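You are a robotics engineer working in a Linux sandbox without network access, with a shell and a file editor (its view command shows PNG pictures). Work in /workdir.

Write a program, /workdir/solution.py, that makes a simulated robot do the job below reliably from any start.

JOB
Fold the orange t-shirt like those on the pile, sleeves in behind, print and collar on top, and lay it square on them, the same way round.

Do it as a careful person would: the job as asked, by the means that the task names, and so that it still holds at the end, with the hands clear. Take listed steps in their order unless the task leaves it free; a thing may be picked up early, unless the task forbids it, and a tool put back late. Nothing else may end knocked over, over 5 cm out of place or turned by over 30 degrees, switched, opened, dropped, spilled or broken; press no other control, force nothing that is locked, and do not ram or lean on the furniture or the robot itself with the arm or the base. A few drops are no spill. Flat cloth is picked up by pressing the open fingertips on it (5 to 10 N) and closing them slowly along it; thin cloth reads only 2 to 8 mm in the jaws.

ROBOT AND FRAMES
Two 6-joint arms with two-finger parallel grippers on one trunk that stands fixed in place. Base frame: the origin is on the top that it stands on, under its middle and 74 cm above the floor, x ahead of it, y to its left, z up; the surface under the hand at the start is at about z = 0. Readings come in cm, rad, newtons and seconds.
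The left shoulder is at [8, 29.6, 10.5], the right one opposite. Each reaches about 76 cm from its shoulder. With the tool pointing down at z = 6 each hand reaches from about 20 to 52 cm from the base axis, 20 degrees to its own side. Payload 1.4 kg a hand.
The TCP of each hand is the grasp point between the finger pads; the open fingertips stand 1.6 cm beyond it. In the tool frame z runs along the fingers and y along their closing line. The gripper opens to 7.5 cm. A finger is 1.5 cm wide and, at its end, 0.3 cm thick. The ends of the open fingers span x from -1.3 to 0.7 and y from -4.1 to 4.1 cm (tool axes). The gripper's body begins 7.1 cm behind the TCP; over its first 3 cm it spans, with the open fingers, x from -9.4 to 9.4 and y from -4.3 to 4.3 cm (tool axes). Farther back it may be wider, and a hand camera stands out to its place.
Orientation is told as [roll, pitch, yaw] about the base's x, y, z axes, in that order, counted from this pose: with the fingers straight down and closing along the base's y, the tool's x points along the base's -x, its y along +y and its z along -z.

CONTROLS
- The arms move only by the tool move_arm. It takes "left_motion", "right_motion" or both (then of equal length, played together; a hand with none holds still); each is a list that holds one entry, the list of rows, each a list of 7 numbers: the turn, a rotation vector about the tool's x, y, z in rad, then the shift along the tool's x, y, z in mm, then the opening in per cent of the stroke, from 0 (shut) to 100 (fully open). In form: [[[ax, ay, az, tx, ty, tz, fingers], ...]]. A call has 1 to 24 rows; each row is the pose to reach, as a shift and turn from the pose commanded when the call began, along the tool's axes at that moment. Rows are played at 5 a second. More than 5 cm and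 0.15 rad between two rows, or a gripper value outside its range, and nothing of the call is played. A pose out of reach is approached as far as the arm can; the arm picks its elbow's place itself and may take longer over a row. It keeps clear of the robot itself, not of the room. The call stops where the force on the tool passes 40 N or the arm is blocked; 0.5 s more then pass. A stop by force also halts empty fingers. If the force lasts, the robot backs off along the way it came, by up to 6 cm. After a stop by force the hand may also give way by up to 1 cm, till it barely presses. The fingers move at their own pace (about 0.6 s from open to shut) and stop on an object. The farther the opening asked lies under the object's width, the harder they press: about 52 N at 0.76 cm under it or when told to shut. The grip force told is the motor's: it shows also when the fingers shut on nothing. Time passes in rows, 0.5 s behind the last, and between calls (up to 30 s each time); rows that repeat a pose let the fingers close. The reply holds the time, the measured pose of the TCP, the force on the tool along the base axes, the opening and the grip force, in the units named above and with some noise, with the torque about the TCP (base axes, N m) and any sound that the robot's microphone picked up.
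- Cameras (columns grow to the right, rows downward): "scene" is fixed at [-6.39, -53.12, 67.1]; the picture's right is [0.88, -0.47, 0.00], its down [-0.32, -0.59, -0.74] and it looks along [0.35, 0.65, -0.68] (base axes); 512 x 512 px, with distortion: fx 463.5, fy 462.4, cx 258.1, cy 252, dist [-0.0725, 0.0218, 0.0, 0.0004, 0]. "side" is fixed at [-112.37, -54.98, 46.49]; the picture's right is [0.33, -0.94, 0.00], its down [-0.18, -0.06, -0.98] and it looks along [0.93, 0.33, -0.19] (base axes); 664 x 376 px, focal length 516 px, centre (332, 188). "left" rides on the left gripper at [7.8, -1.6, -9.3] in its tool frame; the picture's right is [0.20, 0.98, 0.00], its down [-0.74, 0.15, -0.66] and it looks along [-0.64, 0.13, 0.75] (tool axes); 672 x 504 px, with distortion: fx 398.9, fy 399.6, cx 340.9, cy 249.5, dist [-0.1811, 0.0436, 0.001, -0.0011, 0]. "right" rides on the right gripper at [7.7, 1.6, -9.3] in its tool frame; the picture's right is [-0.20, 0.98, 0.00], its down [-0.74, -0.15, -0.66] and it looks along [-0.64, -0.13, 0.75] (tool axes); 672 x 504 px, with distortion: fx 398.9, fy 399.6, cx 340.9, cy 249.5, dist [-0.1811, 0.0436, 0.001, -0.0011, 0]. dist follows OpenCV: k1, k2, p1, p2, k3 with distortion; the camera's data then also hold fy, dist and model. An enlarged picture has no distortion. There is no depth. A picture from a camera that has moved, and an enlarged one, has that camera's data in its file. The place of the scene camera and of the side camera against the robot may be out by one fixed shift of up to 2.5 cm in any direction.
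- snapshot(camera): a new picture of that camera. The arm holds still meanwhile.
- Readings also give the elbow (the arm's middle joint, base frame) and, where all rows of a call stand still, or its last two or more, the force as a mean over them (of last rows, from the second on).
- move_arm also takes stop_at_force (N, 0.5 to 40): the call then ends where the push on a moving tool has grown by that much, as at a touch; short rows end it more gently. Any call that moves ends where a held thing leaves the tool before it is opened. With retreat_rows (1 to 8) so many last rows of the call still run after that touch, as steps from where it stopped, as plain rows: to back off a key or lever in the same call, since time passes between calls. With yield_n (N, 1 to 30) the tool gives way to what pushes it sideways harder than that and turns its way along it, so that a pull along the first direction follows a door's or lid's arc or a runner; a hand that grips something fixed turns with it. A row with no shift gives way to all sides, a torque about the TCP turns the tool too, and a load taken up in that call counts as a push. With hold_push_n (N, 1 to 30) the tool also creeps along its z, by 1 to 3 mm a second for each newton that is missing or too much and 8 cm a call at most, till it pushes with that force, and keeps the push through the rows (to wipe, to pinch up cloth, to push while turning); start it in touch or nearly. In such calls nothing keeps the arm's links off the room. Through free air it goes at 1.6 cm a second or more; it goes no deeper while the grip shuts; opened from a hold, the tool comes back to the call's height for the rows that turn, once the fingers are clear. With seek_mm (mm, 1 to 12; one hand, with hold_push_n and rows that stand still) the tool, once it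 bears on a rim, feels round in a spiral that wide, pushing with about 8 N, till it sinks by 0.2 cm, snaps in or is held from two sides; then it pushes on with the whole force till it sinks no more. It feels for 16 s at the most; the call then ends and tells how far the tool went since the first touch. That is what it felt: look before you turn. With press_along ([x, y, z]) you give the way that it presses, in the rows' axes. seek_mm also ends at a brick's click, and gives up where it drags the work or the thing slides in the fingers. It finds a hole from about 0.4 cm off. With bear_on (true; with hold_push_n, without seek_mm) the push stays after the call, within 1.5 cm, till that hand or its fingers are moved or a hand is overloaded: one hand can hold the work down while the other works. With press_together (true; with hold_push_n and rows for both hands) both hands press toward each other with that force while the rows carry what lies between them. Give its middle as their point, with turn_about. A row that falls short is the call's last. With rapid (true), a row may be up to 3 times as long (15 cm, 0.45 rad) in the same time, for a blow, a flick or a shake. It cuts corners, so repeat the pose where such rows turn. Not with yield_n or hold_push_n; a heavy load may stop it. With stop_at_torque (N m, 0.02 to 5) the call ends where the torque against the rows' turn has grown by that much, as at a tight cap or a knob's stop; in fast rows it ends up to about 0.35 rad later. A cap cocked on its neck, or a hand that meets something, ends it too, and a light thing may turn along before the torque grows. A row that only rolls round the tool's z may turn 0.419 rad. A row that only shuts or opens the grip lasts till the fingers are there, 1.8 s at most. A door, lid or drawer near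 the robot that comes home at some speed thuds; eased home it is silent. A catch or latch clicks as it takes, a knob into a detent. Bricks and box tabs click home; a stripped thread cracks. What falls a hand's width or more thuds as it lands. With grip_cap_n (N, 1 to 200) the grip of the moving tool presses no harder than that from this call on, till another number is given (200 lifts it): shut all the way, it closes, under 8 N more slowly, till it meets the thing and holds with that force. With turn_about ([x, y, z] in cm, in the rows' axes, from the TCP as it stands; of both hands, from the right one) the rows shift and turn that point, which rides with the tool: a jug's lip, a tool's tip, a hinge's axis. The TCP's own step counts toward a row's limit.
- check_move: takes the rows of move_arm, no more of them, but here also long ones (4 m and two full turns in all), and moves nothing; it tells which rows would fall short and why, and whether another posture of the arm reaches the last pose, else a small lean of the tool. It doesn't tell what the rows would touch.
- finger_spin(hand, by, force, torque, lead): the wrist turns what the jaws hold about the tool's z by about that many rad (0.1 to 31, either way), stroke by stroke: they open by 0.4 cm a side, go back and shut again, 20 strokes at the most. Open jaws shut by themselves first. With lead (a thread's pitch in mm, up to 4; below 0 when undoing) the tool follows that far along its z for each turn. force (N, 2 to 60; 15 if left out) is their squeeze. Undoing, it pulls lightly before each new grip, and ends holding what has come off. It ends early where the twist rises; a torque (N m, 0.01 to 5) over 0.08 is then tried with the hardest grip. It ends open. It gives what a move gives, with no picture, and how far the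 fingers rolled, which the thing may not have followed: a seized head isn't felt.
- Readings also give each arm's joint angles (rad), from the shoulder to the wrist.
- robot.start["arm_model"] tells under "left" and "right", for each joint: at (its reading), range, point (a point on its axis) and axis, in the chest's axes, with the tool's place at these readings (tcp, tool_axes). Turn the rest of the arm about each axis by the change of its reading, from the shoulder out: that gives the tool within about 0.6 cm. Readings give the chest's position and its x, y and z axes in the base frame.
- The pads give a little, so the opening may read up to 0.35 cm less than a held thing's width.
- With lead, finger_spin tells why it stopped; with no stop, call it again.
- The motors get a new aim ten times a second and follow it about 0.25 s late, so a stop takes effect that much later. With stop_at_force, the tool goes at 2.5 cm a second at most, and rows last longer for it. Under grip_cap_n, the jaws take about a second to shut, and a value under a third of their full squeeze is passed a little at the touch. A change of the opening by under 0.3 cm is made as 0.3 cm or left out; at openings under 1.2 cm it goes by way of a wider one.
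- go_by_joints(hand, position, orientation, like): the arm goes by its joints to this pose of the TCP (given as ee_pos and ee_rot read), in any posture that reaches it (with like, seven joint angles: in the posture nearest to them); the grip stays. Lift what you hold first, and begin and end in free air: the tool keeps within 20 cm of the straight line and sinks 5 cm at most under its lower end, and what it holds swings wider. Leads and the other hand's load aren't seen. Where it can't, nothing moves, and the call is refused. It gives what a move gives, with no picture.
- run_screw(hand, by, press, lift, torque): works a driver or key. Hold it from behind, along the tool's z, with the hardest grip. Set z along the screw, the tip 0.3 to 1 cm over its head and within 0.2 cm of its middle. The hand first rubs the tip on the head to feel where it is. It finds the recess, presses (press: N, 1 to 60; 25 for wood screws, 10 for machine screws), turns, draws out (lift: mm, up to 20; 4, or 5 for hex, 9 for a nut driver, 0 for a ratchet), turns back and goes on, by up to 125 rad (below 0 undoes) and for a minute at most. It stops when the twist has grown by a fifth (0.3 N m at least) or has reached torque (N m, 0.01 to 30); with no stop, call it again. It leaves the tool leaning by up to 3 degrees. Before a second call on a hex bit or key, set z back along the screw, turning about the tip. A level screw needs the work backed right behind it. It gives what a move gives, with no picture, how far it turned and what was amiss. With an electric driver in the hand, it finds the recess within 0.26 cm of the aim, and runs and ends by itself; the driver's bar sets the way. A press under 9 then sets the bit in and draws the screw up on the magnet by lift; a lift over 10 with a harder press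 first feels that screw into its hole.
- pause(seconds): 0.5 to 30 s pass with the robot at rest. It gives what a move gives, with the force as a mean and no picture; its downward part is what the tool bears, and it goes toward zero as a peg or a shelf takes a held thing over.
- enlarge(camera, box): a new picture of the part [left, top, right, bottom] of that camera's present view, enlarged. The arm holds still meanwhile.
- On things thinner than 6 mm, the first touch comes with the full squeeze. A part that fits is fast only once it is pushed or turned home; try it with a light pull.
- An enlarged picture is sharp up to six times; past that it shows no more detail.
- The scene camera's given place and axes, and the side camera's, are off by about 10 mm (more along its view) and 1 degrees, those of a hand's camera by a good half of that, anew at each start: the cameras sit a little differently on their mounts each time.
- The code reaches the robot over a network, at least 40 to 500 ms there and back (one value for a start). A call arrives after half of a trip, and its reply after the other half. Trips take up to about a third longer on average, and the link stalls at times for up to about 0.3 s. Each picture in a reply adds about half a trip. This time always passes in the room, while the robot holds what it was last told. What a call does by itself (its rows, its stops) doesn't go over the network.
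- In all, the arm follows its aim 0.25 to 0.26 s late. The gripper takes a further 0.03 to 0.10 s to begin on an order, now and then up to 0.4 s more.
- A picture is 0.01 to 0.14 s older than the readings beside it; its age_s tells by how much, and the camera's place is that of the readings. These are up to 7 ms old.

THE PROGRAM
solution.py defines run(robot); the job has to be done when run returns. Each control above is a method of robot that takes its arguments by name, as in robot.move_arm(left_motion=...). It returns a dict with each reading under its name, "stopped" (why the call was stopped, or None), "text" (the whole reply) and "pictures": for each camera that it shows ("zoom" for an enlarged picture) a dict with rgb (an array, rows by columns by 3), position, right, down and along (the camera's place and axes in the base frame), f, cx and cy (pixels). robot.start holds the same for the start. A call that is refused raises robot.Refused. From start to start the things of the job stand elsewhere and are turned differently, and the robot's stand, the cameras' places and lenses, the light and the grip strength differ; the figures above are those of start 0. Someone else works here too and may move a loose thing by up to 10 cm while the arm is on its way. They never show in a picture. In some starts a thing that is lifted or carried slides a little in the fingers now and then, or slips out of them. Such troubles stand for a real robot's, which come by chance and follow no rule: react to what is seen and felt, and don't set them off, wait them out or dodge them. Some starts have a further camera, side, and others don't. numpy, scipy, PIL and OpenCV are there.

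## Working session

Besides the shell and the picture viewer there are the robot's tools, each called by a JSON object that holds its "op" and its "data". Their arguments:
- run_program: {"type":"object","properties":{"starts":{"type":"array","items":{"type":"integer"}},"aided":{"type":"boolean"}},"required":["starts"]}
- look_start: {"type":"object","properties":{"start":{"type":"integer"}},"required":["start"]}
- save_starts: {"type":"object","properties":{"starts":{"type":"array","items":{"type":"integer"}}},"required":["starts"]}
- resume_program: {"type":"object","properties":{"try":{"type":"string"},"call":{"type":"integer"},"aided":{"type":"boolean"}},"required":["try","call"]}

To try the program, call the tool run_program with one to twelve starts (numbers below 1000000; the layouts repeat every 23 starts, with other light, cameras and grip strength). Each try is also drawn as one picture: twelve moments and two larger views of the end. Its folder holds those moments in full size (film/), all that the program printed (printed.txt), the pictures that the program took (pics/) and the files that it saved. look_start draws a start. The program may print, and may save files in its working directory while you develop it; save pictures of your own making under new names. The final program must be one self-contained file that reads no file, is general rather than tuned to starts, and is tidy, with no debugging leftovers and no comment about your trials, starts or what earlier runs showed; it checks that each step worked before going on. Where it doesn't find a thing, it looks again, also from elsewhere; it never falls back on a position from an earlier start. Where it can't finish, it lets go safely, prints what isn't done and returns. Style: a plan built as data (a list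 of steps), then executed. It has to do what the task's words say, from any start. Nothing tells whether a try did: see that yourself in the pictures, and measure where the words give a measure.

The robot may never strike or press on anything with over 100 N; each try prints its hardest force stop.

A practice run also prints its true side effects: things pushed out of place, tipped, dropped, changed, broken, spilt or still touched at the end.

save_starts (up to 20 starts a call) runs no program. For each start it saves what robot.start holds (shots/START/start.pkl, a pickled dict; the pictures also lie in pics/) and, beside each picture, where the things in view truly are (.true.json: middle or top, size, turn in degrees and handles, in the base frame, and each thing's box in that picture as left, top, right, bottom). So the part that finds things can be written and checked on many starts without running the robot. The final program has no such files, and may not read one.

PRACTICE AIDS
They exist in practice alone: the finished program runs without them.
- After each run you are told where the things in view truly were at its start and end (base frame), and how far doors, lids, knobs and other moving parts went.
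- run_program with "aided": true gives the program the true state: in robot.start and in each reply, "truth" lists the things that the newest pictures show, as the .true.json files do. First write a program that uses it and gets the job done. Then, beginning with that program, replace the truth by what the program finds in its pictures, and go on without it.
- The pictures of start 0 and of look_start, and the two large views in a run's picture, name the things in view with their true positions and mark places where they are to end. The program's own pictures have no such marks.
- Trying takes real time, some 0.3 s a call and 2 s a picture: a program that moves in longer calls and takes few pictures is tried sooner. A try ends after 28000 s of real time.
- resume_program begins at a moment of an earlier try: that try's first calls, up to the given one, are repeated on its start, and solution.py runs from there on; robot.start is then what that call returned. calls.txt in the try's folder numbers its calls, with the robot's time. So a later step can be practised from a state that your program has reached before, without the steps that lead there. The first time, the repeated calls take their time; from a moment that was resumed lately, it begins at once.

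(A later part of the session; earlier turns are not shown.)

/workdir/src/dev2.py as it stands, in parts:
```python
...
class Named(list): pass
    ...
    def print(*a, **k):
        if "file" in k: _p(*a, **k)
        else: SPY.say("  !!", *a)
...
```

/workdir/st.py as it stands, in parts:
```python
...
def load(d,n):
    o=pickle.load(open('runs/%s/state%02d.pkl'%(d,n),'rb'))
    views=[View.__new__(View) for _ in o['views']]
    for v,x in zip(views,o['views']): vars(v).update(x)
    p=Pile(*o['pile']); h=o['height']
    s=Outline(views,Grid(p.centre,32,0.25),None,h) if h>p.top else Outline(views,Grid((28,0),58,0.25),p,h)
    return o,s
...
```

```bash
cd /workdir && cat src/dev2.py build.sh st.py t24.py t25.py
```

```text
# ---- development only
import os, pickle, time, traceback, re, sys
np.set_printoptions(precision=1, suppress=True, linewidth=200)
class Spy:
    def __init__(s, robot):
        s.r = robot; s.start = robot.start; s.Refused = robot.Refused; s.n = -1; s.t0 = time.time(); s.f = open("dev.txt", "w", buffering=1); s.g = open("brief.txt", "w", buffering=1); s.tag = ""
        s.truth = None; s.piles = []; s.t = 0; s.keep("start", {}, robot.start); s.looks = 0; s.begin = s.t
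    def keep(s, name, k, r):
        r2 = dict(r); r2["pictures"] = {c: {**p, "rgb": None} for c, p in (r.get("pictures") or {}).items()}
        for c, p in (r.get("pictures") or {}).items():
            if name in ("start", "snapshot", "enlarge"): r2["pictures"][c]["png"] = cv2.imencode(".png", np.ascontiguousarray(p["rgb"]), [cv2.IMWRITE_PNG_COMPRESSION, 1])[1]
        if "arms" in vars(s): r2["state"] = {n: dict(getattr(s.arms, n)) for n in ("command", "joints", "lead", "bias", "opening")}
        with open("log.pkl", "ab") as f: pickle.dump((name, k, r2, s.tag), f)
        s.n += 1; s.t = r.get("t", s.t)
        if name == "pause": s.pause_at = s.n
        T = r.get("truth") or []
        for t in T:
            if "neck" in t: s.truth = t
        if [t for t in T if "yaw" in t]: s.piles = [t for t in T if "yaw" in t]
    def say(s, *a): print(*a, file=s.f); print(*a, file=s.g)
    def __getattr__(s, name):
        def call(**k):
            r = getattr(s.r, name)(**k); s.keep(name, k, r)
            f = lambda v: "(%.1f,%.1f,%.1f)" % tuple(v)
            line = f"#{s.n} {s.tag} {name[:4]} real={time.time()-s.t0:.0f}"
            if "t" in r: line += f" t={r['t']:.1f}"
            for h in HANDS:
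                if h + "_motion" in k:
                    s.arms.reading = r; m = s.arms.measured(h)[0]; e = m - s.arms.pose(h)[0]
                    line += f" {h[0].upper()}{len(k[h+'_motion'][0])}{f(m)} e{f(e)} F{f(r[h+'_force'])} w{r[h+'_width']}"
            odd = [l for l in r["text"].split("\n") if "out of reach" in l or "sound" in l or "heard" in l]
            if odd or r["stopped"]: s.say(line, r["stopped"] or "", *odd)
            else: print(line, file=s.f)
            return r
        return call
def draw(shirt, name, marks=(), lines=(), text=""):
    g = Grid(shirt.centre, *((20, 0.1) if shirt.height > 1 else (36, 0.18))); acc = 0; ws = 1e-12; height = shirt.height + 0.5
    for v in shirt.views:
        w = (v.steepness(g) ** 6 * (v.from_above(v.clear, g, height) > 0.99))[..., None]; acc = acc + w * v.from_above(v.rgb, g, height); ws = ws + w
    im = np.ascontiguousarray((acc / ws)[::-1, ::-1, ::-1].astype(np.uint8)); n = len(im) - 1
    px = lambda p: (n - ((np.asarray(p)[..., :2] - g.corner) / g.cell)[..., ::-1]).round().astype(np.int32)
    for p in px(shirt.rim[::6]): cv2.circle(im, tuple(map(int, p)), 0, (0, 255, 255), -1)
    for l in lines: cv2.polylines(im, [px(l)], True, (255, 255, 0), 1)
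    for t, p in marks: cv2.circle(im, tuple(map(int, px(p))), 2, (255, 0, 0), -1); cv2.putText(im, t, tuple(map(int, px(p) + 3)), 0, 0.5, (255, 0, 0), 1 + t.isupper())
    cv2.putText(im, text, (3, n - 6), 0, 0.6, (0, 255, 0), 2)
    cv2.imwrite(name, im)
class Enough(Exception): pass
LIMIT, REAL, BASE, SNAP = 9999, 3000, None, True
KEEP = ("free_place", "last_held", "form", "shape", "width", "places", "packet", "untangled", "laid", "height", "balked")
_run, _Job, _possible, _holds, _pinch, _release = run, Job, possible, holds, pinch, release
def picture(job, marks=(), text=""):
    r = SPY; t = r.truth; p = job.room.pile
    draw(job.shirt, "top%02d.png" % (r.looks - 1), list(marks) + (list(zip("hhssn", t["own_corners"] + [t["neck"]])) if t else []),
         [square_on(p, p.size).on_table(CORNERS * p.size)] + ([job.form.handles] if job.packet and len(job.form.handles) == 4 else []), text)
class Job(_Job):
    def __init__(s, robot):
        global JOB
        JOB = s; now = robot.start
        if BASE: old = pickle.load(open("/workdir/runs/%s/state%02d.pkl" % BASE, "rb")); robot.start = old["start"]
        super().__init__(robot); robot.arms = s.arms
        if BASE:
            s.old = old; s.arms.reading = now; vars(s.arms).update(old["arms"]); s.eyes.mount_error = old["mount"]
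            s.room.walls, s.room.edges = old["walls"]; s.room.pile = Pile(*old["pile"]); vars(s).update(thaw(old["job"]))
    def explore(s):
        SPY.tag = "survey"
        if BASE:
            views = [View.__new__(View) for _ in s.old["views"]]
            for v, o in zip(views, s.old["views"]): vars(v).update(o)
            h = s.old["height"]; p = s.room.pile; SPY.looks = 1
            s.shirt = Outline(views, Grid(p.centre, 32, 0.25), None, h) if h > p.top else Outline(views, Grid((28, 0), 58, 0.25), p, h)
            return
        super().explore(); room = s.room
        SPY.say("SURVEY", [(round(np.degrees(bearing(n))), float(o)) for n, o in room.walls + room.edges], *["%s %.0f %s %d %d" % (h[1], p[0][0], p[0][1].origin, np.degrees(p[0][1].collar), p[0][1].sense) for h, p in s.places.items()])
    def look(s, expected):
        r = SPY; r.tag = "look%d" % r.looks; super().look(expected); r.tag = "work"; t = r.truth; p = s.room.pile; o = s.shirt
        r.say("LOOK %d @%d t=%.0f real=%.0f cpu=%.0f area %.0f print %.0f views %d" % (r.looks, r.pause_at, r.t, time.time() - r.t0, time.process_time(), o.area, o.print_area, len(o.views)))
        if p is not getattr(s, "told", None):
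            s.told = p; r.say("   pile", p.centre, "%.1f" % (np.degrees(p.collar) - 90), p.size, "%.1f" % p.top, "true", *[(q["centre"][:2], q["yaw"]) for q in r.piles])
        if s.packet and t and r.piles:
            q = r.piles[0]; ax = heading(np.radians(q["yaw"] + np.array([0, 90]))); L = lambda v: (np.array(v)[..., :2] - q["centre"][:2]) @ ax.T
            r.say("   TRUE corners", *L(t["corners"]), "neck", L(t["neck"]), "top", t["top_z"], "piles", *[(q["centre"][:2], q["yaw"]) for q in r.piles])
        start = dict(r.start); start["pictures"] = {c: {**q, "rgb": None} for c, q in start["pictures"].items()}
        pickle.dump({"start": start, "arms": {n: getattr(s.arms, n) for n in ("command", "joints", "lead", "bias", "opening", "misread")}, "mount": s.eyes.mount_error, "walls": (s.room.walls, s.room.edges),
                     "pile": (p.centre, p.collar, p.size, p.top), "job": freeze({k: getattr(s, k) for k in KEEP}), "height": o.height, "truth": t, "piles": r.piles, "call": r.pause_at,
                     "views": [{k: x for k, x in vars(v).items() if k not in ("green", "warmth")} for v in o.views]}, open("state%02d.pkl" % r.looks, "wb"))
        pickle.dump(dict(mask=np.packbits(o.mask), pr=np.packbits(o.print), truth=t, piles=r.piles, shape=o.mask.shape), open("mask%02d.pkl" % r.looks, "wb"))
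        r.looks += 1; picture(s)
    def attempt(s, proposals):
        if SPY.t - SPY.begin > LIMIT or time.time() - SPY.t0 > REAL: raise Enough()
        s.misses = 0; made = super().attempt(proposals)
        if not made: SPY.say("   NO MOVE after", s.misses)
        return made
def freeze(x):
    if isinstance(x, Placement): return ("P", x.origin, x.collar, x.sense)
    if isinstance(x, Form): return ("F", freeze(x.shape), x.size, x.handles)
    if isinstance(x, dict): return {k: freeze(v) for k, v in x.items()}
    return type(x)(freeze(v) for v in x) if isinstance(x, (list, tuple)) else x
def thaw(x):
    if isinstance(x, tuple) and isinstance(x[0], str): return (Placement if x[0] == "P" else Form)(*thaw(x[1:]))
    if isinstance(x, dict): return {k: thaw(v) for k, v in x.items()}
    return type(x)(thaw(v) for v in x) if isinstance(x, (list, tuple)) else x
class Named(list): pass
def named(f):
    def g(*a, **k):
        o = Named(f(*a, **k)); o.name = f.__name__ + "/" + sys._getframe(1).f_code.co_name
        o.info = " ".join("%s %d %d" % (x.origin, np.degrees(x.collar), x.sense) if isinstance(x, Placement) else str(x) for x in a if isinstance(x, (Placement, tuple, float))); return o
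    return g
for _n in "lay_out side_lay side_fold half_fold drag delivery".split(): globals()[_n] = named(globals()[_n])
def possible(room, options):
    m = _possible(room, options)
    if not m or sys._getframe(1).f_code.co_name != "attempt": JOB.misses = getattr(JOB, "misses", 0) + 1; return m
    SPY.say("  >", options.name, options.info, "cost %.1f after %d" % (m.cost, JOB.misses), *[h[0].upper() + str(g.point) for h, g in m.grips.items()])
    picture(JOB, [(h[0].upper(), g.point) for h, g in m.grips.items()], options.name); JOB.doing = options.name
    return m
def holds(job, step):
    ok = _holds(job, step)
    if ok: f = job.form; SPY.say("   ok", step.check.__name__, f.shape.origin, "%.0f" % np.degrees(f.shape.collar), f.size); picture(job, text=step.check.__name__)
    return ok
def snap(*cams):
    for c in cams:
        if SNAP: SPY.snapshot(camera=c)
def pinch(arms, move):
    _pinch(arms, move); SPY.say("   widths", *[arms.width(h) for h in move.grips])
    if JOB.doing[:4] in ("half", "deli") or JOB.packet: snap(*move.grips)
def release(arms, hands):
    if JOB.doing[:4] in ("half", "deli"): snap(*hands)
    _release(arms, hands)
def run(robot):
    global SPY, print
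    SPY = Spy(robot); _p = print
    def print(*a, **k):
        if "file" in k: _p(*a, **k)
        else: SPY.say("  !!", *a)
    try: _run(SPY)
    except Enough: SPY.say("ENOUGH")
    except Exception: SPY.say(traceback.format_exc())
#!/bin/sh
cd /workdir; cat src/p[1-9a-c]_*.py > lib.py; cat lib.py "$@" > solution.py
from lib import *
import pickle,glob,re,os
np.set_printoptions(precision=1, suppress=True, linewidth=200)
def load(d,n):
    o=pickle.load(open('runs/%s/state%02d.pkl'%(d,n),'rb'))
    views=[View.__new__(View) for _ in o['views']]
    for v,x in zip(views,o['views']): vars(v).update(x)
    p=Pile(*o['pile']); h=o['height']
    s=Outline(views,Grid(p.centre,32,0.25),None,h) if h>p.top else Outline(views,Grid((28,0),58,0.25),p,h)
    return o,s
def from_mask(mask,pr,grid):
    s=Outline.__new__(Outline); s.grid=grid; s.mask=mask; s.print=pr; s.print_area=pr.sum()*grid.cell**2; s.height=0.4
    s.area,s.centre=mask.sum()*grid.cell**2,grid.points[mask].mean(0)
    s.depth=grid.cell*(ndimage.distance_transform_edt(mask)-ndimage.distance_transform_edt(~mask))
    s.outward=-unit(np.stack(np.gradient(ndimage.gaussian_filter(s.depth,0.6/grid.cell)),-1)+1e-9)
    rim=max(cv2.findContours(mask.astype(np.uint8),cv2.RETR_EXTERNAL,cv2.CHAIN_APPROX_NONE)[0],key=len)
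    s.rim=grid.points[rim[:,0,1],rim[:,0,0]]; return s
G=Grid((28,0),58,0.25)
def moves(d):
    out={}; n=None
    for l in open('runs/%s/brief.txt'%d):
        m=re.match(r'LOOK (\d+)',l)
        if m: n=int(m.group(1)); out[n]=dict(name='-',grips={},broke=False,line='')
        if l.startswith('  >'): out[n].update(name=l.split()[1],line=l,grips={h:np.array(list(map(float,p.split()))) for h,p in re.findall(r' ([LR])\[([^\]]*)\]',l)})
        if l.startswith('   PARAM'): out[n]['P']=eval(l[9:])
        if l.startswith('  !!') and n is not None: out[n]['broke']=True
    return out
def states(run):
    f='cache/st_%s.pkl'%run
    if not os.path.exists(f):
        R=[]
        for d in sorted([os.path.basename(d) for d in glob.glob('runs/%s_start*'%run)],key=lambda d:int(d.split('start')[1])):
            M=moves(d)
            for n in M:
                if n and M[n-1]['broke'] and M[n]['broke']: continue
                if os.path.exists('runs/%s/mask%02d.pkl'%(d,n)):
                    o=pickle.load(open('runs/%s/mask%02d.pkl'%(d,n),'rb'))
                    if o['shape']==G.points.shape[:2]: R.append(dict(o,d=d,n=n,by=M.get(n-1),next=M[n]))
                    continue
                o,s=load(d,n)
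                if s.grid.points.shape!=G.points.shape: continue
                R.append(dict(d=d,n=n,mask=np.packbits(s.mask),pr=np.packbits(s.print),truth=o['truth'],by=M.get(n-1),next=M[n]))
        pickle.dump(R,open(f,'wb'))
    return pickle.load(open(f,'rb'))
def outline(r):
    sh=G.points.shape[:2]; u=lambda m:np.unpackbits(m)[:sh[0]*sh[1]].reshape(sh).astype(bool)
    return from_mask(u(r['mask']),u(r['pr']),G)
def room_for(o):
    room=Room(); room.walls,room.edges=o['walls']; room.pile=Pile(*o['pile']); return room
def thaw(x):
    if isinstance(x, tuple) and isinstance(x[0], str): return (Placement if x[0] == "P" else Form)(*thaw(x[1:]))
    if isinstance(x, dict): return {k: thaw(v) for k, v in x.items()}
    return type(x)(thaw(v) for v in x) if isinstance(x, (list, tuple)) else x
def job_for(d,n):
    o,s=load(d,n); job=Job.__new__(Job); job.room=room_for(o); job.shirt=s; job.random=np.random.default_rng(0); vars(job).update(thaw(o['job'])); job.o=o; return job
from st import *
import sys
run=sys.argv[1]; R=states(run); out=[]
for i,r in enumerate(R):
    b=r['by']
    if not b or 'P' not in b or b['broke']: continue
    s=outline(r); sc,side=fit_pattern(s,FREE_WEIGHTS)[0]
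    m=re.search(r'\[([^\]]*)\] (-?\d+) (-?1)',b['line']); goal=Placement(list(map(float,m.group(1).split())),np.radians(int(m.group(2))),int(m.group(3)))
    K=np.array(r['truth']['own_corners'])[:,:2]; K0=np.array(R[i-1]['truth']['own_corners'])[:,:2]
    g=list(b['grips'].values()); ih=[int(np.linalg.norm(K0[:2]-g[0],axis=1).argmin()),2+int(np.linalg.norm(K0[2:]-g[1],axis=1).argmin())]
    out.append(dict(d=r['d'],n=r['n'],P=b['P'],score=sc,area=s.area,pr=s.print_area,goal=(*goal.origin,np.degrees(goal.collar),goal.sense),side=ih[1],
        gerr=[np.linalg.norm(K0[k]-p) for k,p in zip(ih,g)],free=goal.on_shirt(K[[ih[1]-2,5-ih[1]]]),held=goal.on_shirt(K[[3-ih[1],ih[1]]]),neck=goal.on_shirt(np.array(r['truth']['neck'])),rim=goal.on_shirt(s.rim[::4])))
pickle.dump(out,open('cache/lays_%s.pkl'%run,'wb'))
import pickle,numpy as np,cv2,sys,os
np.set_printoptions(precision=2,suppress=True,linewidth=200)
L=pickle.load(open('cache/lays_%s.pkl'%sys.argv[1],'rb')); key=eval('lambda l:'+sys.argv[2]); L.sort(key=key); a,b=int(sys.argv[3]),int(sys.argv[4]); T=[]
for l in L[a:b]:
    im=cv2.imread('runs/%s/top%02d.png'%(l['d'],l['n'])); im=cv2.warpAffine(im,cv2.getRotationMatrix2D((200,200),-l['goal'][2],1),(400,400))
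    if l['goal'][3]<0: im=im[:,::-1]
    im=cv2.resize(np.ascontiguousarray(im[30:380,60:330]),None,fx=0.59,fy=0.59,interpolation=cv2.INTER_AREA); P=l['P']
    cv2.putText(im,'%s.%d s%d g%.0f,%.0f'%(l['d'][9:],l['n'],100*l['score'],*l['gerr']),(2,11),0,0.42,(0,255,255),1)
    cv2.putText(im,' '.join('%s%.0f'%(k[:2] if k[0]=='s' else k[0],x) for k,x in P.items() if x and k not in('fold','speed','wait','flip')),(2,202),0,0.38,(0,255,0),1); T.append(im)
while len(T)%12: T.append(0*T[0])
cv2.imwrite('v/m.png',np.vstack([np.hstack(T[i:i+12]) for i in range(0,len(T),12)])); print(len(L))
```

```bash
cd /workdir && cat src/p5_eyes.py; cat dry2.py dry3.py
```

```text
def cloth_map(views, grid, height, pile=None):
    """How surely each cell is cloth (0 to 1), leaving out a pile, and which cells any of the views shows."""
    cloth, seen = np.zeros((2,) + grid.points.shape[:2])
    for view in views:
        weight = view.steepness(grid) * (view.from_above(shrunk(view.clear, 2), grid, height) > 0.99)
        share = view.from_above(view.cloth, grid, height)
        if pile:
            passing = grid.points + (view.place[:2] - grid.points) * (pile.top - height) / (view.place[2] - height)
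            beside = pile.distance(grid.points) > 1.2
            weight, share = weight * ~(beside & (share > 0.5) & (pile.distance(passing) < 1.2)), share * beside
        cloth += weight * share
        seen += weight
    return cloth / np.maximum(seen, 1e-9), seen > 0.03


def fit_rectangle(points, about):
    """The middle, the bearing (near a given one), and the width and length of a rectangle full of points."""
    angles = about + np.radians(np.arange(-45, 45, 0.5))
    axes = heading(np.stack([angles - np.pi / 2, angles], 1))
    low, high = np.percentile(axes @ points[::1 + len(points) // 4000].T, [2, 98], axis=-1)
    best = (high - low).prod(1).argmin()
    return (low + high)[best] / 2 @ axes[best], angles[best], (high - low)[best] / 0.96


class Pile:
    """The folded shirts: their middle, the bearing of their collars, their size and height."""

    def __init__(self, centre, collar, size, top):
        self.centre, self.collar, self.size, self.top = centre, collar, size, top
        self.axes = heading(np.array([collar - np.pi / 2, collar]))

    def distance(self, points):
        beyond = np.abs((points - self.centre) @ self.axes.T) - self.size / 2
        return np.linalg.norm(np.maximum(beyond, 0), axis=-1) + np.minimum(beyond.max(-1), 0)


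def find_pile(views, grid, top=4.0, other=None):
    """The rectangle of cloth that bears the round print, with the lettering at its folded end."""
    cloth, seen = cloth_map(views, grid, top - 1.0, other)
    solid = ndimage.binary_fill_holes(shrunk(grown(cloth > 0.5, 1.5 / grid.cell), 1.5 / grid.cell))
    for core in blobs(shrunk(solid, 6 / grid.cell), 20 / grid.cell ** 2):
        mask = solid & grown(core, 8 / grid.cell)
        centre, angle, size = fit_rectangle(grid.points[mask], 0.0)
        prints = blobs(shrunk(mask, 0.8 / grid.cell) & seen & (cloth < 0.5), 0.5 / grid.cell ** 2)
        if (mask.sum() * grid.cell ** 2 < 0.88 * size.prod() or len(prints) < 2
                or prints[0].sum() * grid.cell ** 2 < 25 or seen[grown(mask, 1 / grid.cell) & ~mask].mean() < 0.85):
            continue
        turns = angle + np.arange(4) * np.pi / 2
        quarter = (heading(turns) @ (grid.points[np.any(prints[1:], 0)].mean(0) - centre)).argmin()
        return Pile(centre, wrap(turns[quarter]), size if quarter % 2 else size[::-1],
                    print_height(views, grid.points[prints[0]].mean(0), top))
    return None


def print_height(views, middle, guess):
    """The height at which the views agree best on the print around a point."""
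    grid, heights, scores = Grid(middle, 6, 0.3), guess + np.arange(-3, 6, 0.2), []
    views = [view for view in views if view.from_above(view.clear, grid, guess).mean() > 0.97]
    if len(views) < 2 or np.ptp([unit(view.place - at_height(middle, guess)) for view in views], axis=0).max() < 0.25:
        return guess
    for height in heights:
        scores.append(np.var([view.from_above(view.cloth, grid, height) for view in views], axis=0).mean())
    return heights[np.argmin(scores)]


class Outline:
    """The loose shirt as seen from above."""

    def __init__(self, views, grid, pile, height=0.4):
        self.views, self.grid, self.height = views, grid, height
        cloth, seen = cloth_map(views, grid, height, pile)
        nearest = ndimage.distance_transform_edt(~seen, return_indices=True)
        cloth = (cloth[tuple(nearest[1])] > 0.5) & (nearest[0] * grid.cell < 6)
        parts = blobs(ndimage.binary_fill_holes(grown(shrunk(cloth, 1), 1)), 150 / grid.cell ** 2)
        if not parts:
            raise Failure("the shirt is not to be seen")
        self.mask = parts[0]
        self.print = self.mask & seen & ~cloth
        self.print_area = self.print.sum() * grid.cell ** 2
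        self.area, self.centre = self.mask.sum() * grid.cell ** 2, grid.points[self.mask].mean(0)
        self.depth = grid.cell * (ndimage.distance_transform_edt(self.mask)
                                  - ndimage.distance_transform_edt(~self.mask))
        self.outward = -unit(np.stack(np.gradient(ndimage.gaussian_filter(self.depth, 0.6 / grid.cell)), -1) + 1e-9)
        rim = max(cv2.findContours(self.mask.astype(np.uint8), cv2.RETR_EXTERNAL, cv2.CHAIN_APPROX_NONE)[0], key=len)
        self.rim = grid.points[rim[:, 0, 1], rim[:, 0, 0]]
        self.unseen = self.rim[~shrunk(seen, 2)[rim[:, 0, 1], rim[:, 0, 0]]]

    def nearest(self, point):
        return self.rim[np.linalg.norm(self.rim - point, axis=1).argmin()]

    def tip(self, near, way):
        """The point of the rim near a place that stands out farthest in a direction."""
        return self.rim[((self.rim - near) @ unit(way) - 0.06 * ((self.rim - near) ** 2).sum(1)).argmax()]

    def inward(self, point, radius=5.0):
        """The way from a point of the rim into the cloth."""
        points = self.grid.points[self.mask]
        distance = np.linalg.norm(points - point, axis=1)
        return unit(points[distance < distance.min() + radius].mean(0) - point)

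    def emblem(self):
        """The middle of the round print on folded cloth, if it shows."""
        parts = blobs(shrunk(self.print, 1.0 / self.grid.cell), 12 / self.grid.cell ** 2)
        if not parts:
            return None
        middle = self.grid.points[parts[0]].mean(0)
        grid = Grid(middle, 8.0, 0.2)
        cloth, _ = cloth_map(self.views, grid, print_height(self.views, middle, self.height + 1.5))
        white = ndimage.gaussian_filter((1 - cloth) * (self.grid.read(self.depth, grid.points) > 1.0), 2.0 / grid.cell)
        return grid.points[white > 0.9 * white.max()].mean(0)

    def corners(self):
        """The places where the rim stands out, as (angle by which it turns there, point), the sharpest first."""
        tips, corners = self.rim[(self.rim @ heading(np.radians(np.arange(0, 360, 3))).T).argmax(0)], []
        while len(tips):
            near = np.linalg.norm(tips[:, None] - tips, axis=-1) < 4.0
            group = near[near.sum(1).argmax()]
            corners.append((np.radians(3) * group.sum(), self.nearest(tips[group].mean(0))))
            tips = tips[~group]
        return corners

    def rectangle(self, like):
        """The placement and the size of the rectangle that the cloth fills, turned about like another."""
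        centre, angle, size = fit_rectangle(self.grid.points[self.mask], like.collar)
        return Placement(centre - size[1] / 2 * heading(angle), angle, like.sense), size


def ring(centre, radius):
    around = heading(np.arange(12) * np.pi / 6)
    return centre + radius * np.concatenate([around, 0.5 * around[::2]])


class Eyes:
    """Points the hands' cameras and takes pictures."""

    def __init__(self, robot, arms):
        self.robot, self.arms = robot, arms
        self.mount, self.stations = {}, {}
        self.mount_error = dict.fromkeys(HANDS, np.zeros(6))
        for hand in HANDS:
            view = View(robot.start["pictures"][hand], hand, None)
            position, axes = arms.read_pose(hand)
            self.mount[hand] = axes.T @ (view.place - position), axes.T @ view.frame
            joints = arms.random.uniform([-2.45, -0.7, 0.6, 0.0, -1.2, -1.95], [2.45, 1.0, 2.4, 1.44, 1.2, 1.95], (90000, 6))
            place, frame = self.camera_at(hand, joints)
            good = (SIDE[hand] * joints[:, 0] > -1.45) & (frame[:, 2, 2] < -0.6) & (pose_of(hand, joints)[0][:, 2] > 15)
            self.stations[hand] = joints[good], place[good], frame[good]

    def camera_at(self, hand, joints):
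        position, axes = pose_of(hand, joints)
        error = self.mount_error[hand]
        return (position + axes @ (self.mount[hand][0] + error[:3]),
                axes @ Rotation.from_rotvec(error[3:]).as_matrix() @ self.mount[hand][1])

    def take(self, cameras):
        """Views from cameras, once the arms have come to rest."""
        self.arms.reading = self.robot.pause(seconds=0.6)
        return [self.view_from(camera) for camera in cameras]

    def view_from(self, camera):
        joints = {hand: self.arms.measured_joints(hand) for hand in HANDS}
        view = View(self.robot.snapshot(camera=camera)["pictures"][camera], camera, joints)
        if camera in HANDS:
            axes = view.frame @ self.mount[camera][1].T
            joints[camera] = (joints_for(camera, view.place - axes @ self.mount[camera][0], axes)[0]
                              + self.arms.misread[camera])
            view.place, view.frame = self.camera_at(camera, joints[camera])
        own = {hand: len(HAND_BALLS) if hand == camera else 0 for hand in HANDS}
        view.sort_pixels(np.concatenate([balls_of(hand, joints[hand])[own[hand]:] for hand in HANDS] + [TRUNK_BALLS[:, :3]]),
                         np.concatenate([RADII[own[hand]:] + 1.0 for hand in HANDS] + [TRUNK_BALLS[:, 3]]))
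        return view

    def correct(self, errors, views):
        """Allow for the errors that were found, from now on and in views taken before."""
        for hand, error in errors.items():
            self.arms.misread[hand] = self.arms.misread[hand] + error[:6]
            self.arms.joints[hand] = self.arms.joints[hand] + error[:6]
            self.mount_error[hand] = self.mount_error[hand] + error[6:]
            for view in views:
                view.joints[hand] = view.joints[hand] + error[:6]
                if view.camera == hand:
                    view.place, view.frame = self.camera_at(hand, view.joints[hand])

    def viewpoints(self, hand, points, distance, weights=None, other=None):
        """Joint angles from which a camera sees points steeply and past the robot, the best first.

        With them come their costs and the points that are hidden from each."""
        joints, place, frame = self.stations[hand]
        points = at_height(points, 0.0)
        weights = np.ones(len(points)) if weights is None else weights
        toward = np.average(points, 0, weights) - place
        ray = unit(toward)
        cost = (4.0 * (1 + ray[:, 2]) + 2.0 * (np.linalg.norm(toward, axis=1) / distance - 1) ** 2
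                + 0.05 * np.linalg.norm((joints - self.arms.joints[hand]) * TRAVEL_WEIGHTS, axis=1)
                + 9.0 * ((ray * frame[:, :, 2]).sum(1) < 0.85))
        best = np.argsort(cost)[:1200]
        joints, place, frame, cost = joints[best], place[best], frame[best], cost[best]
        seen = (points - place[:, None]) @ frame
        seen = seen[..., :2] / np.maximum(seen[..., 2:], 1e-3)
        balls = balls_of(hand, joints)
        hidden = (inside(gripper_outline(hand), seen) | (np.abs(seen) > [0.88, 0.62]).any(-1)
                  | shaded(place, points, balls[:, -8:], RADII[-8:])
                  | shaded(place, points, TRUNK_BALLS[:, :3], TRUNK_BALLS[:, 3] - 1.5))
        if other is not None:
            others = balls_of(OTHER[hand], other)
            hidden |= shaded(place, points, others, RADII)
            cost += (np.maximum(5.0 - gap(balls, RADII, others, RADII), 0)
                     + 3.0 * shaded(self.camera_at(OTHER[hand], other)[0], points, balls, RADII).mean(1))
        cost += 3.0 * np.average(hidden, 1, weights) + self.arms.room.crowding(balls, 10.0, 2.5)
        order = np.argsort(cost)
        return joints[order], cost[order], hidden[order]

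    def visit(self, hand, joints, points):
        """Take a picture from joint angles, with the other arm out of the way."""
        parked = self.arms.parking(OTHER[hand], np.concatenate([balls_of(hand, joints), at_height(points, 15.0)]),
                                   np.concatenate([RADII, np.full(len(points), -4.0)]))
        self.arms.travel({hand: joints, OTHER[hand]: parked}, dict.fromkeys(HANDS, STROKE))
        return self.take([hand])[0]

    def look_around(self, hand, points, count, distance=38.0, variety=2.0):
        """Pictures of the same points from postures that differ from each other."""
        joints, cost, _ = self.viewpoints(hand, points, distance)
        chosen = [joints[0]]
        while len(chosen) < count + 4:
            apart = np.linalg.norm((joints[:, None] - chosen) * [1, 1.5, 1.5, 1, 1.5, 0.8], axis=-1).min(1)
            chosen.append(joints[(cost - np.minimum(apart, variety) + 9 * (apart == 0)).argmin()])
        views, chosen, spare = [], chosen[:count], chosen[count:]
        while chosen:
            chosen.sort(key=lambda posture: -np.linalg.norm(posture - self.arms.joints[hand]))
            try:
                views.append(self.visit(hand, chosen.pop(), points))
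            except Failure:
                if not spare:
                    raise
                chosen.append(spare.pop(0))
        return views

    def overlook(self, points):
        """Pictures from both hands that show points between them."""
        def plan(hand, chance):
            joints, cost, hidden = self.viewpoints(hand, points, 50.0)
            apart = np.linalg.norm(balls_of(hand, joints)[..., :2] - ARM_BASE[OTHER[hand]], axis=-1).min(1)
            first = (cost - 0.03 * apart + chance * self.arms.random.random(len(cost))).argmin()
            second, more, _ = self.viewpoints(OTHER[hand], points, 50.0, 0.15 + hidden[first], joints[first])
            return cost[first] + more[0], {hand: joints[first], OTHER[hand]: second[0]}

        for chance in (0.0, 3.0, 10.0):
            with contextlib.suppress(Failure):
                self.arms.travel(min((plan(hand, chance) for hand in HANDS), key=lambda plan: plan[0])[1],
                                 dict.fromkeys(HANDS, STROKE))
                return self.take(HANDS)
        raise Failure("the cameras cannot be brought over the table")

    def outline(self, expected, height=0.4):
        """Look at the shirt, expected around some points, till all its rim has been seen."""
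        views = []
        for _ in range(3):
            views += self.overlook(expected[::1 + len(expected) // 40])
            shirt = Outline(views, Grid((28, 0), 58, 0.25), self.arms.room.pile, height)
            if len(shirt.unseen) < 12:
                break
            expected = shirt.unseen[::len(shirt.unseen) // 10]
            expected = np.concatenate([expected + step for step in 3.0 * heading(np.arange(3) * 2.1)])
        return shirt


def shaded(place, points, balls, radii):
    """Which points lie behind balls, seen from a place; either may come as many at once."""
    rays, toward = unit(points - place[..., None, :]), balls - place[..., None, :]
    reach = np.sqrt(np.maximum((toward ** 2).sum(-1) - (radii + 1.5) ** 2, 1.0))
    return (rays @ np.swapaxes(toward, -1, -2) > reach[..., None, :]).any(-1)


def nearest_hand(point):
    return min(HANDS, key=lambda hand: np.linalg.norm(point - ARM_BASE[hand]))


def survey(arms, eyes):
    """Find the wall, the table's edges, the errors of the readings, the pile and the shirt."""
    room, grid = arms.room, Grid((15, -5), 75, 0.5)

    def measure_room(margin):
        walls, room.edges = find_table(views)
        room.walls = [(normal, offset - margin) for normal, offset in walls]

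    def cloth_patches():
        cloth = cloth_map(views, grid, 3.0)[0] > 0.5
        return [grid.points[part] for part in blobs(cloth & (room.clearance(grid.points) > 0), 40 / grid.cell ** 2)]

    views = eyes.take(("scene",) + HANDS)
    for roll in (-0.6, 0.6):
        arms.play({hand: [np.array([arms.joints[hand][0], -0.35, 1.6, 1.4, 0.0, roll])] for hand in HANDS})
        views += eyes.take(HANDS)
    measure_room(4.0)
    views += eyes.overlook(ring(np.array([20.0, 0.0]), 26.0))
    measure_room(4.0)
    patches = cloth_patches()
    if not patches:
        raise Failure("there is no shirt on the table")
    middle = min((patch.mean(0) for patch in patches), key=lambda point: np.linalg.norm(point - [15, 0]))
    for distance in (38.0, 44.0, 33.0):
        sample = [view for hand in HANDS for view in eyes.look_around(hand, ring(middle, 12.0), 7, distance)]
        errors, misfit = find_errors(sample)
        if misfit < 4.0:
            break
    else:
        raise Failure("the cameras' pictures do not agree")
    views = views[1:] + sample
    eyes.correct(errors, views)
    spots = [middle + [20, 0]] + [base + 30 * way for base in ARM_BASE.values() for way in heading(np.arange(8) * np.pi / 4)]
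    while not room.pile:
        measure_room(0.0)
        cloth, seen = cloth_map(views, grid, 3.0)
        wanted = (room.clearance(grid.points) > 3) * (~seen + 3.0 * (cloth > 0.5) * (np.linalg.norm(grid.points - middle, axis=-1) > 18))
        spots.sort(key=lambda spot: wanted[np.linalg.norm(grid.points - spot, axis=-1) < 18].sum())
        if not spots:
            raise Failure("there is no pile of folded shirts")
        spot = spots.pop()
        near = np.linalg.norm(grid.points - spot, axis=-1) < 25
        spot = np.average(grid.points[near], 0, wanted[near] + 1e-6)
        views += eyes.look_around(nearest_hand(spot), ring(spot, 18.0), 2, 46.0)
        room.pile = find_pile(views, grid)
    measure_room(0.0)
    return middle
# whole-program dry run with a kinematic robot and scripted shapes:  dry2.py layout seed
import os,sys; os.makedirs('/tmp/dry/%s'%sys.argv[1],exist_ok=True); os.chdir('/tmp/dry/%s'%sys.argv[1]); os.system('rm -f *')
import fake,solution as S,numpy as np,pickle,time,rooms
from solution import Placement,heading,PATTERN,inside
k=int(sys.argv[1]); rng=np.random.default_rng(int(sys.argv[2])); rb=fake.Fake(k); R=rooms.room_of(k); W=21.3
def cached(n,place):
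    o=pickle.load(open('/workdir/cache/009_start%s.pkl'%n,'rb')); return place(o['rim'][::5])
c=np.array(rb.start['truth'][0]['centre'][:2]); st={'poly':cached('2_look0',lambda r:r-r.mean(0)+c),'gear':None,'P':None}
def noisy(P,s=1.0):
    c=P.on_table([0,15]); a=P.collar+s*0.05*rng.normal(); return Placement(c+s*1.2*rng.normal(size=2)-15*heading(a),a,P.sense)
def cm(views,grid,h,pile=None):
    m=inside(st['poly'],grid.points)
    if h>4: m|=R.pile.distance(grid.points)<0
    if st['gear'] is not None: m&=np.linalg.norm(grid.points-st['gear'],axis=-1)>4
    return 1.0*m,np.ones(m.shape,bool)
S.cloth_map=cm; S.print_height=lambda v,m,g:g; S.find_pile=lambda *a:None
def survey(arms,eyes): vars(arms.room).update(vars(R)); R.pile.size=np.array([20.8,22.2]); return c
S.survey=survey
STRIP=np.clip(PATTERN,[-W/2,-9],[W/2,99]); PACK=S.CORNERS*[W,23.7]; last={}
for n in "lay_out side_lay side_fold half_fold drag delivery".split():
    def g(*a,f=getattr(S,n),n=n): o=f(*a); [setattr(q,'last',(n,a)) for G in o for q in G.values()]; o.name=n+'/'+sys._getframe(1).f_code.co_name; return o
    setattr(S,n,g)
perform=S.perform
def perf(arms,move):
    perform(arms,move); n,a=next(iter(move.grips.values())).last; gear=None; P=st['P']; sh=st.get('sh')
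    if n=='lay_out':
        P=noisy(a[2]); f=rng.choice([-1,1])
        if len(a[1])==1: sh=cached('2_look1',lambda r:(r-r.mean(0))[:,::-1]-[24,0])
        elif a[3]==24: sh=np.maximum(Placement((0,0),np.radians(105.7),1).on_table(PATTERN-[20,18]),[-30,-99])
        else: sh=cached(rng.choice(['2_look3','27_look3','48_look3','71_look3']),lambda r:(r-[r[:,0].min()+2,r[:,1].mean()])*[-1,f])
    if n=='side_lay': P=noisy(a[2]); sh=np.minimum(PATTERN,[W/2,99]); st['up']=not st.get('up',rng.random()<.5); gear=[-3,25] if st['up'] else None
    if n=='side_fold': sh=STRIP
    if n=='half_fold': P=noisy(S.folded(S.towed(P,*a[3])),.7); sh=PACK
    if n=='drag': P=noisy(a[2],.4)
    if n=='delivery': P=noisy(a[2],1.5)
    if sh is PACK: gear=[0,7.5]
    st.update(P=P,sh=sh,poly=P.on_table(sh),gear=None if gear is None else P.on_table(gear))
S.perform=perf
t=time.time(); S.run(rb); print(open('brief.txt').read() if len(sys.argv)>3 else 'L%d '%k+' '.join(l.split()[1].split('/')[l.split()[1].startswith('lay_out')]+':'+l.split('after ')[1].split()[0] if l.startswith('  >') else l.strip() for l in open('brief.txt') if not l.startswith(('LOOK','   ok','   wid','   pile','SURV','   TRUE'))),round(time.time()-t))
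# replay saved states through the dev build's attempt() with the fake robot: dry3.py run_start look...
import os,sys; os.makedirs('/tmp/dry/x',exist_ok=True); os.chdir('/tmp/dry/x'); os.system('rm -f *')
import fake,solution as S,numpy as np,pickle,time
for arg in sys.argv[1:]:
    d,n=arg.split(':'); n=int(n); rb=fake.Fake(int(d.split('start')[1])%23); S.BASE=(d,n); S.SPY=S.Spy(rb); S.SPY.pause_at=0
    job=S.Job(S.SPY); job.explore(); S.SPY.truth=job.old['truth']; job.look=lambda e:None
    for h in S.HANDS: job.arms.take_over(h)
    t=time.time(); job.attempt(S.PLAN[0].propose(job)); print(arg,open('brief.txt').read().replace('\n',' ')[:400],'%.1fs'%(time.time()-t))
```

```bash
cd /workdir && cat > t26.py <<'E'
import pickle,numpy as np,sys
np.set_printoptions(precision=1,suppress=True,linewidth=200)
L=pickle.load(open('cache/lays_%s.pkl'%sys.argv[1],'rb'))
for l in sorted(L,key=lambda l:(l['P']['flip'],l['P']['Hem'],l['P']['Top'],l['P']['seen'])):
    P=l['P']
    if P['seen']<37: continue
    r=l['rim']; f=[r[(abs(r[:,1]-u)<1.5),0].max(initial=-9) for u in (5,13,22,31,39)]
    print(l['d'][9:],l['n'],'f%d H%d T%d seen%.0f pull%.1f sw%.0f sh%d'%(P['flip'],P['Hem'],P['Top'],P['seen'],P['pull'],P['sweep'],P['shake']),'s%.0f a%.0f pr%.0f'%(100*l['score'],l['area'],l['pr']),np.array(f),'len',np.array([r[:,1].min(),r[:,1].max()]),*l['free'])
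E
python3 t26.py 036; rm -f v/m.png; python3 t25.py 036 "(-(l['P']['seen']>=37)*l['P']['flip'],l['P']['Hem'],l['P']['Top'])" 0 24
```

```text
55 11 f0 H1 T1 seen38 pull0.8 sw4 sh0 s69 a1342 pr65 [13.4 13.1 14.5 14.4 12.9] len [-1.3 46.2] [-16.3   4.9] [-24.3  34.7]
65 9 f0 H1 T1 seen42 pull0.5 sw4 sh0 s62 a1251 pr0 [12.1 12.4 11.8 11.5 11.8] len [-1.  46.2] [-9.6  0.7] [-22.6  31.6]
24 11 f0 H1 T1 seen45 pull1.4 sw1 sh1 s72 a1359 pr61 [11.4 12.7 13.5 14.6 14.5] len [-0.7 46.9] [-12.8  -0. ] [-21.2  30.5]
37 12 f0 H1 T2 seen46 pull1.1 sw2 sh0 s26 a700 pr0 [11.1  9.8  8.5  8.3 10.8] len [-0.9 45.1] [9.5 2.6] [ 0.9 32.7]
48 13 f0 H3 T1 seen40 pull-0.7 sw2 sh0 s69 a1280 pr66 [11.2 12.8 12.8 13.7 13.9] len [-0.  45.6] [-14.8   6.1] [-26.   35.3]
65 11 f0 H3 T1 seen40 pull2.1 sw1 sh1 s50 a1163 pr61 [11.1 11.6 12.9 13.6 13.1] len [-0.9 46.9] [-5.   0.8] [-18.6  28.8]
50 12 f0 H3 T2 seen39 pull3.2 sw6 sh0 s64 a1152 pr52 [ 9.5 11.1 13.5 16.6 22.8] len [-0.  48.1] [-8.9  3.5] [-18.2  37.6]
65 13 f0 H3 T2 seen42 pull1.7 sw2 sh0 s40 a1166 pr0 [12.1 12.6 13.2 15.3 15.1] len [-0. 45.] [-4.5  1.5] [-16.3  32.2]
55 12 f1 H1 T1 seen42 pull1.4 sw5 sh0 s78 a1334 pr0 [11.8 11.7 12.3 12.5 12.3] len [-1.9 46.7] [4.7 1.2] [-3.2 35.7]
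50 13 f1 H1 T1 seen44 pull-0.6 sw1 sh1 s74 a1227 pr0 [10.9  9.9  9.6 10.7 12.3] len [-1.3 46.8] [-12.1  -0.4] [-22.3  34. ]
24 9 f1 H1 T1 seen45 pull2.3 sw2 sh0 s55 a1234 pr27 [11.8 12.3 13.  13.4 13.3] len [-1.5 47. ] [ 8.9 -0.5] [-3.  35.3]
52 11 f1 H1 T1 seen45 pull1.3 sw5 sh0 s56 a1208 pr14 [11.9 12.9 13.6 13.9 14. ] len [-0.2 46.5] [8.2 1.1] [-2.  37.3]
52 9 f1 H1 T1 seen45 pull1.2 sw1 sh0 s87 a1287 pr12 [13.  14.1 14.2 14.5 14.1] len [-1.  47.7] [8. 1.] [-1.  38.4]
46 4 f1 H1 T2 seen38 pull-0.6 sw5 sh1 s42 a1052 pr21 [13.1 12.7 12.  11.3 10.8] len [-0.9 43.8] [-9.4 -0.4] [-10.7  33.7]
24 7 f1 H1 T2 seen39 pull1.3 sw6 sh0 s50 a1083 pr7 [12.4 12.4 12.8 13.  13.9] len [ 2.  48.6] [9.3 2.6] [-2.6 34. ]
38 13 f1 H1 T2 seen40 pull0.4 sw0 sh1 s29 a1119 pr0 [11.9 12.4 12.  11.9 14.9] len [-1.2 43.7] [-13.5   5.2] [-16.   32.4]
24 13 f1 H1 T2 seen45 pull2.0 sw3 sh0 s77 a1306 pr30 [12.2 12.7 13.2 13.1 13.2] len [-1.2 47.2] [8.6 0. ] [-1.8 37.5]
24 6 f1 H2 T1 seen40 pull0.2 sw3 sh0 s35 a1082 pr0 [12.2 12.6 13.  12.9 14. ] len [ 1.5 43. ] [6.3 1.7] [-2.7 36.8]
65 6 f1 H2 T1 seen44 pull0.7 sw6 sh0 s64 a1234 pr0 [10.3 10.9 11.5 11.5 11.6] len [-0.2 47.3] [9.  0.6] [-3.3 36.8]
46 6 f1 H2 T1 seen47 pull-0.7 sw5 sh0 s41 a948 pr9 [13.2  9.8  7.9  7.7 10.9] len [ 0.1 44.5] [-8.6  0.4] [-13.7  37.2]
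56 11 f1 H2 T2 seen38 pull3.4 sw3 sh0 s31 a972 pr0 [13.3 13.1 12.8 12.8 12.5] len [ 1.4 43.4] [4.4 2.1] [-3.5 32.9]
65 4 f1 H2 T2 seen38 pull1.6 sw3 sh0 s46 a1099 pr0 [11.9 11.3 12.  12.3 12.5] len [ 0.7 44.3] [-11.3   2.8] [-20.2  37.3]
50 10 f1 H2 T2 seen39 pull3.4 sw1 sh0 s27 a876 pr0 [15.  14.9 15.3 15.1 16.3] len [ 0.6 44.9] [6.1 1. ] [ 0.5 37. ]
37 7 f1 H2 T2 seen39 pull1.6 sw3 sh0 s49 a1026 pr0 [13.8 13.9 13.6 13.7 13.1] len [ 0.8 44.7] [6.4 0.7] [-2.1 34.8]
48 10 f1 H2 T2 seen41 pull1.9 sw5 sh0 s34 a1203 pr24 [11.8 12.4 12.4 12.4 12.9] len [ 0.5 46.5] [-1.3  2.5] [-2.6 39.4]
46 7 f1 H2 T2 seen42 pull1.1 sw5 sh0 s20 a697 pr0 [12.1 10.4  8.6 10.5 13.1] len [ 0.7 47.4] [4.7 4.9] [-0.6 35.8]
52 10 f1 H2 T2 seen44 pull-0.1 sw4 sh0 s83 a1226 pr0 [13.1 12.5 12.1 12.  12.5] len [ 0.1 48.7] [7.4 1.9] [ 1. 40.]
24 5 f1 H3 T1 seen37 pull-0.0 sw2 sh1 s41 a1119 pr7 [13.  13.3 14.  14.1 13.5] len [ 3.3 46.4] [7.6 3.3] [-2.3 34.2]
21 12 f1 H3 T1 seen38 pull1.7 sw0 sh0 s5 a565 pr0 [12.9 15.4 17.8 18.3 15.3] len [ 0.8 42.7] [8.9 2.8] [-4.3 31.7]
65 5 f1 H3 T1 seen40 pull3.4 sw5 sh0 s75 a1299 pr31 [11.7 12.  12.2 12.4 12. ] len [ 0.4 46.7] [8.7 0.9] [-2.2 34. ]
24 8 f1 H3 T1 seen42 pull2.5 sw1 sh1 s81 a1385 pr0 [11.8 12.  13.1 13.5 13.3] len [-0.3 48.6] [9.  0.1] [-1.5 35. ]
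24 12 f1 H3 T1 seen44 pull1.1 sw5 sh1 s78 a1353 pr0 [11.6 12.4 13.1 13.  12.8] len [-0.5 48.4] [-12.7   1.2] [-20.7  34.4]
52 8 f1 H3 T2 seen41 pull-1.0 sw0 sh0 s86 a1214 pr0 [13.8 14.  13.1 12.6 13. ] len [-0.2 48.4] [-10.3   1. ] [-18.9  38.8]
48 9 f1 H3 T2 seen42 pull-0.1 sw5 sh0 s43 a902 pr0 [11.8 12.5 12.2 12.1 16.3] len [ 0.3 45.1] [-9.9  6.8] [-9.9 41.3]
52 7 f1 H3 T2 seen42 pull0.6 sw3 sh1 s44 a989 pr51 [12.2  9.4  9.   9.  13.4] len [-2.4 45.2] [8.8 0.3] [-21.3  15.6]
65 7 f1 H3 T2 seen43 pull-0.7 sw5 sh0 s52 a1222 pr41 [11.8 11.6 10.4  9.9 11.6] len [-0.3 46.4] [11.9  0.9] [-2.6 35.6]
55 14 f1 H3 T2 seen46 pull2.8 sw0 sh1 s79 a1308 pr31 [15.3 14.6 14.3 13.7 12.8] len [-2.2 46.2] [ 5.3 -0.3] [-0.7 35.7]
60
```

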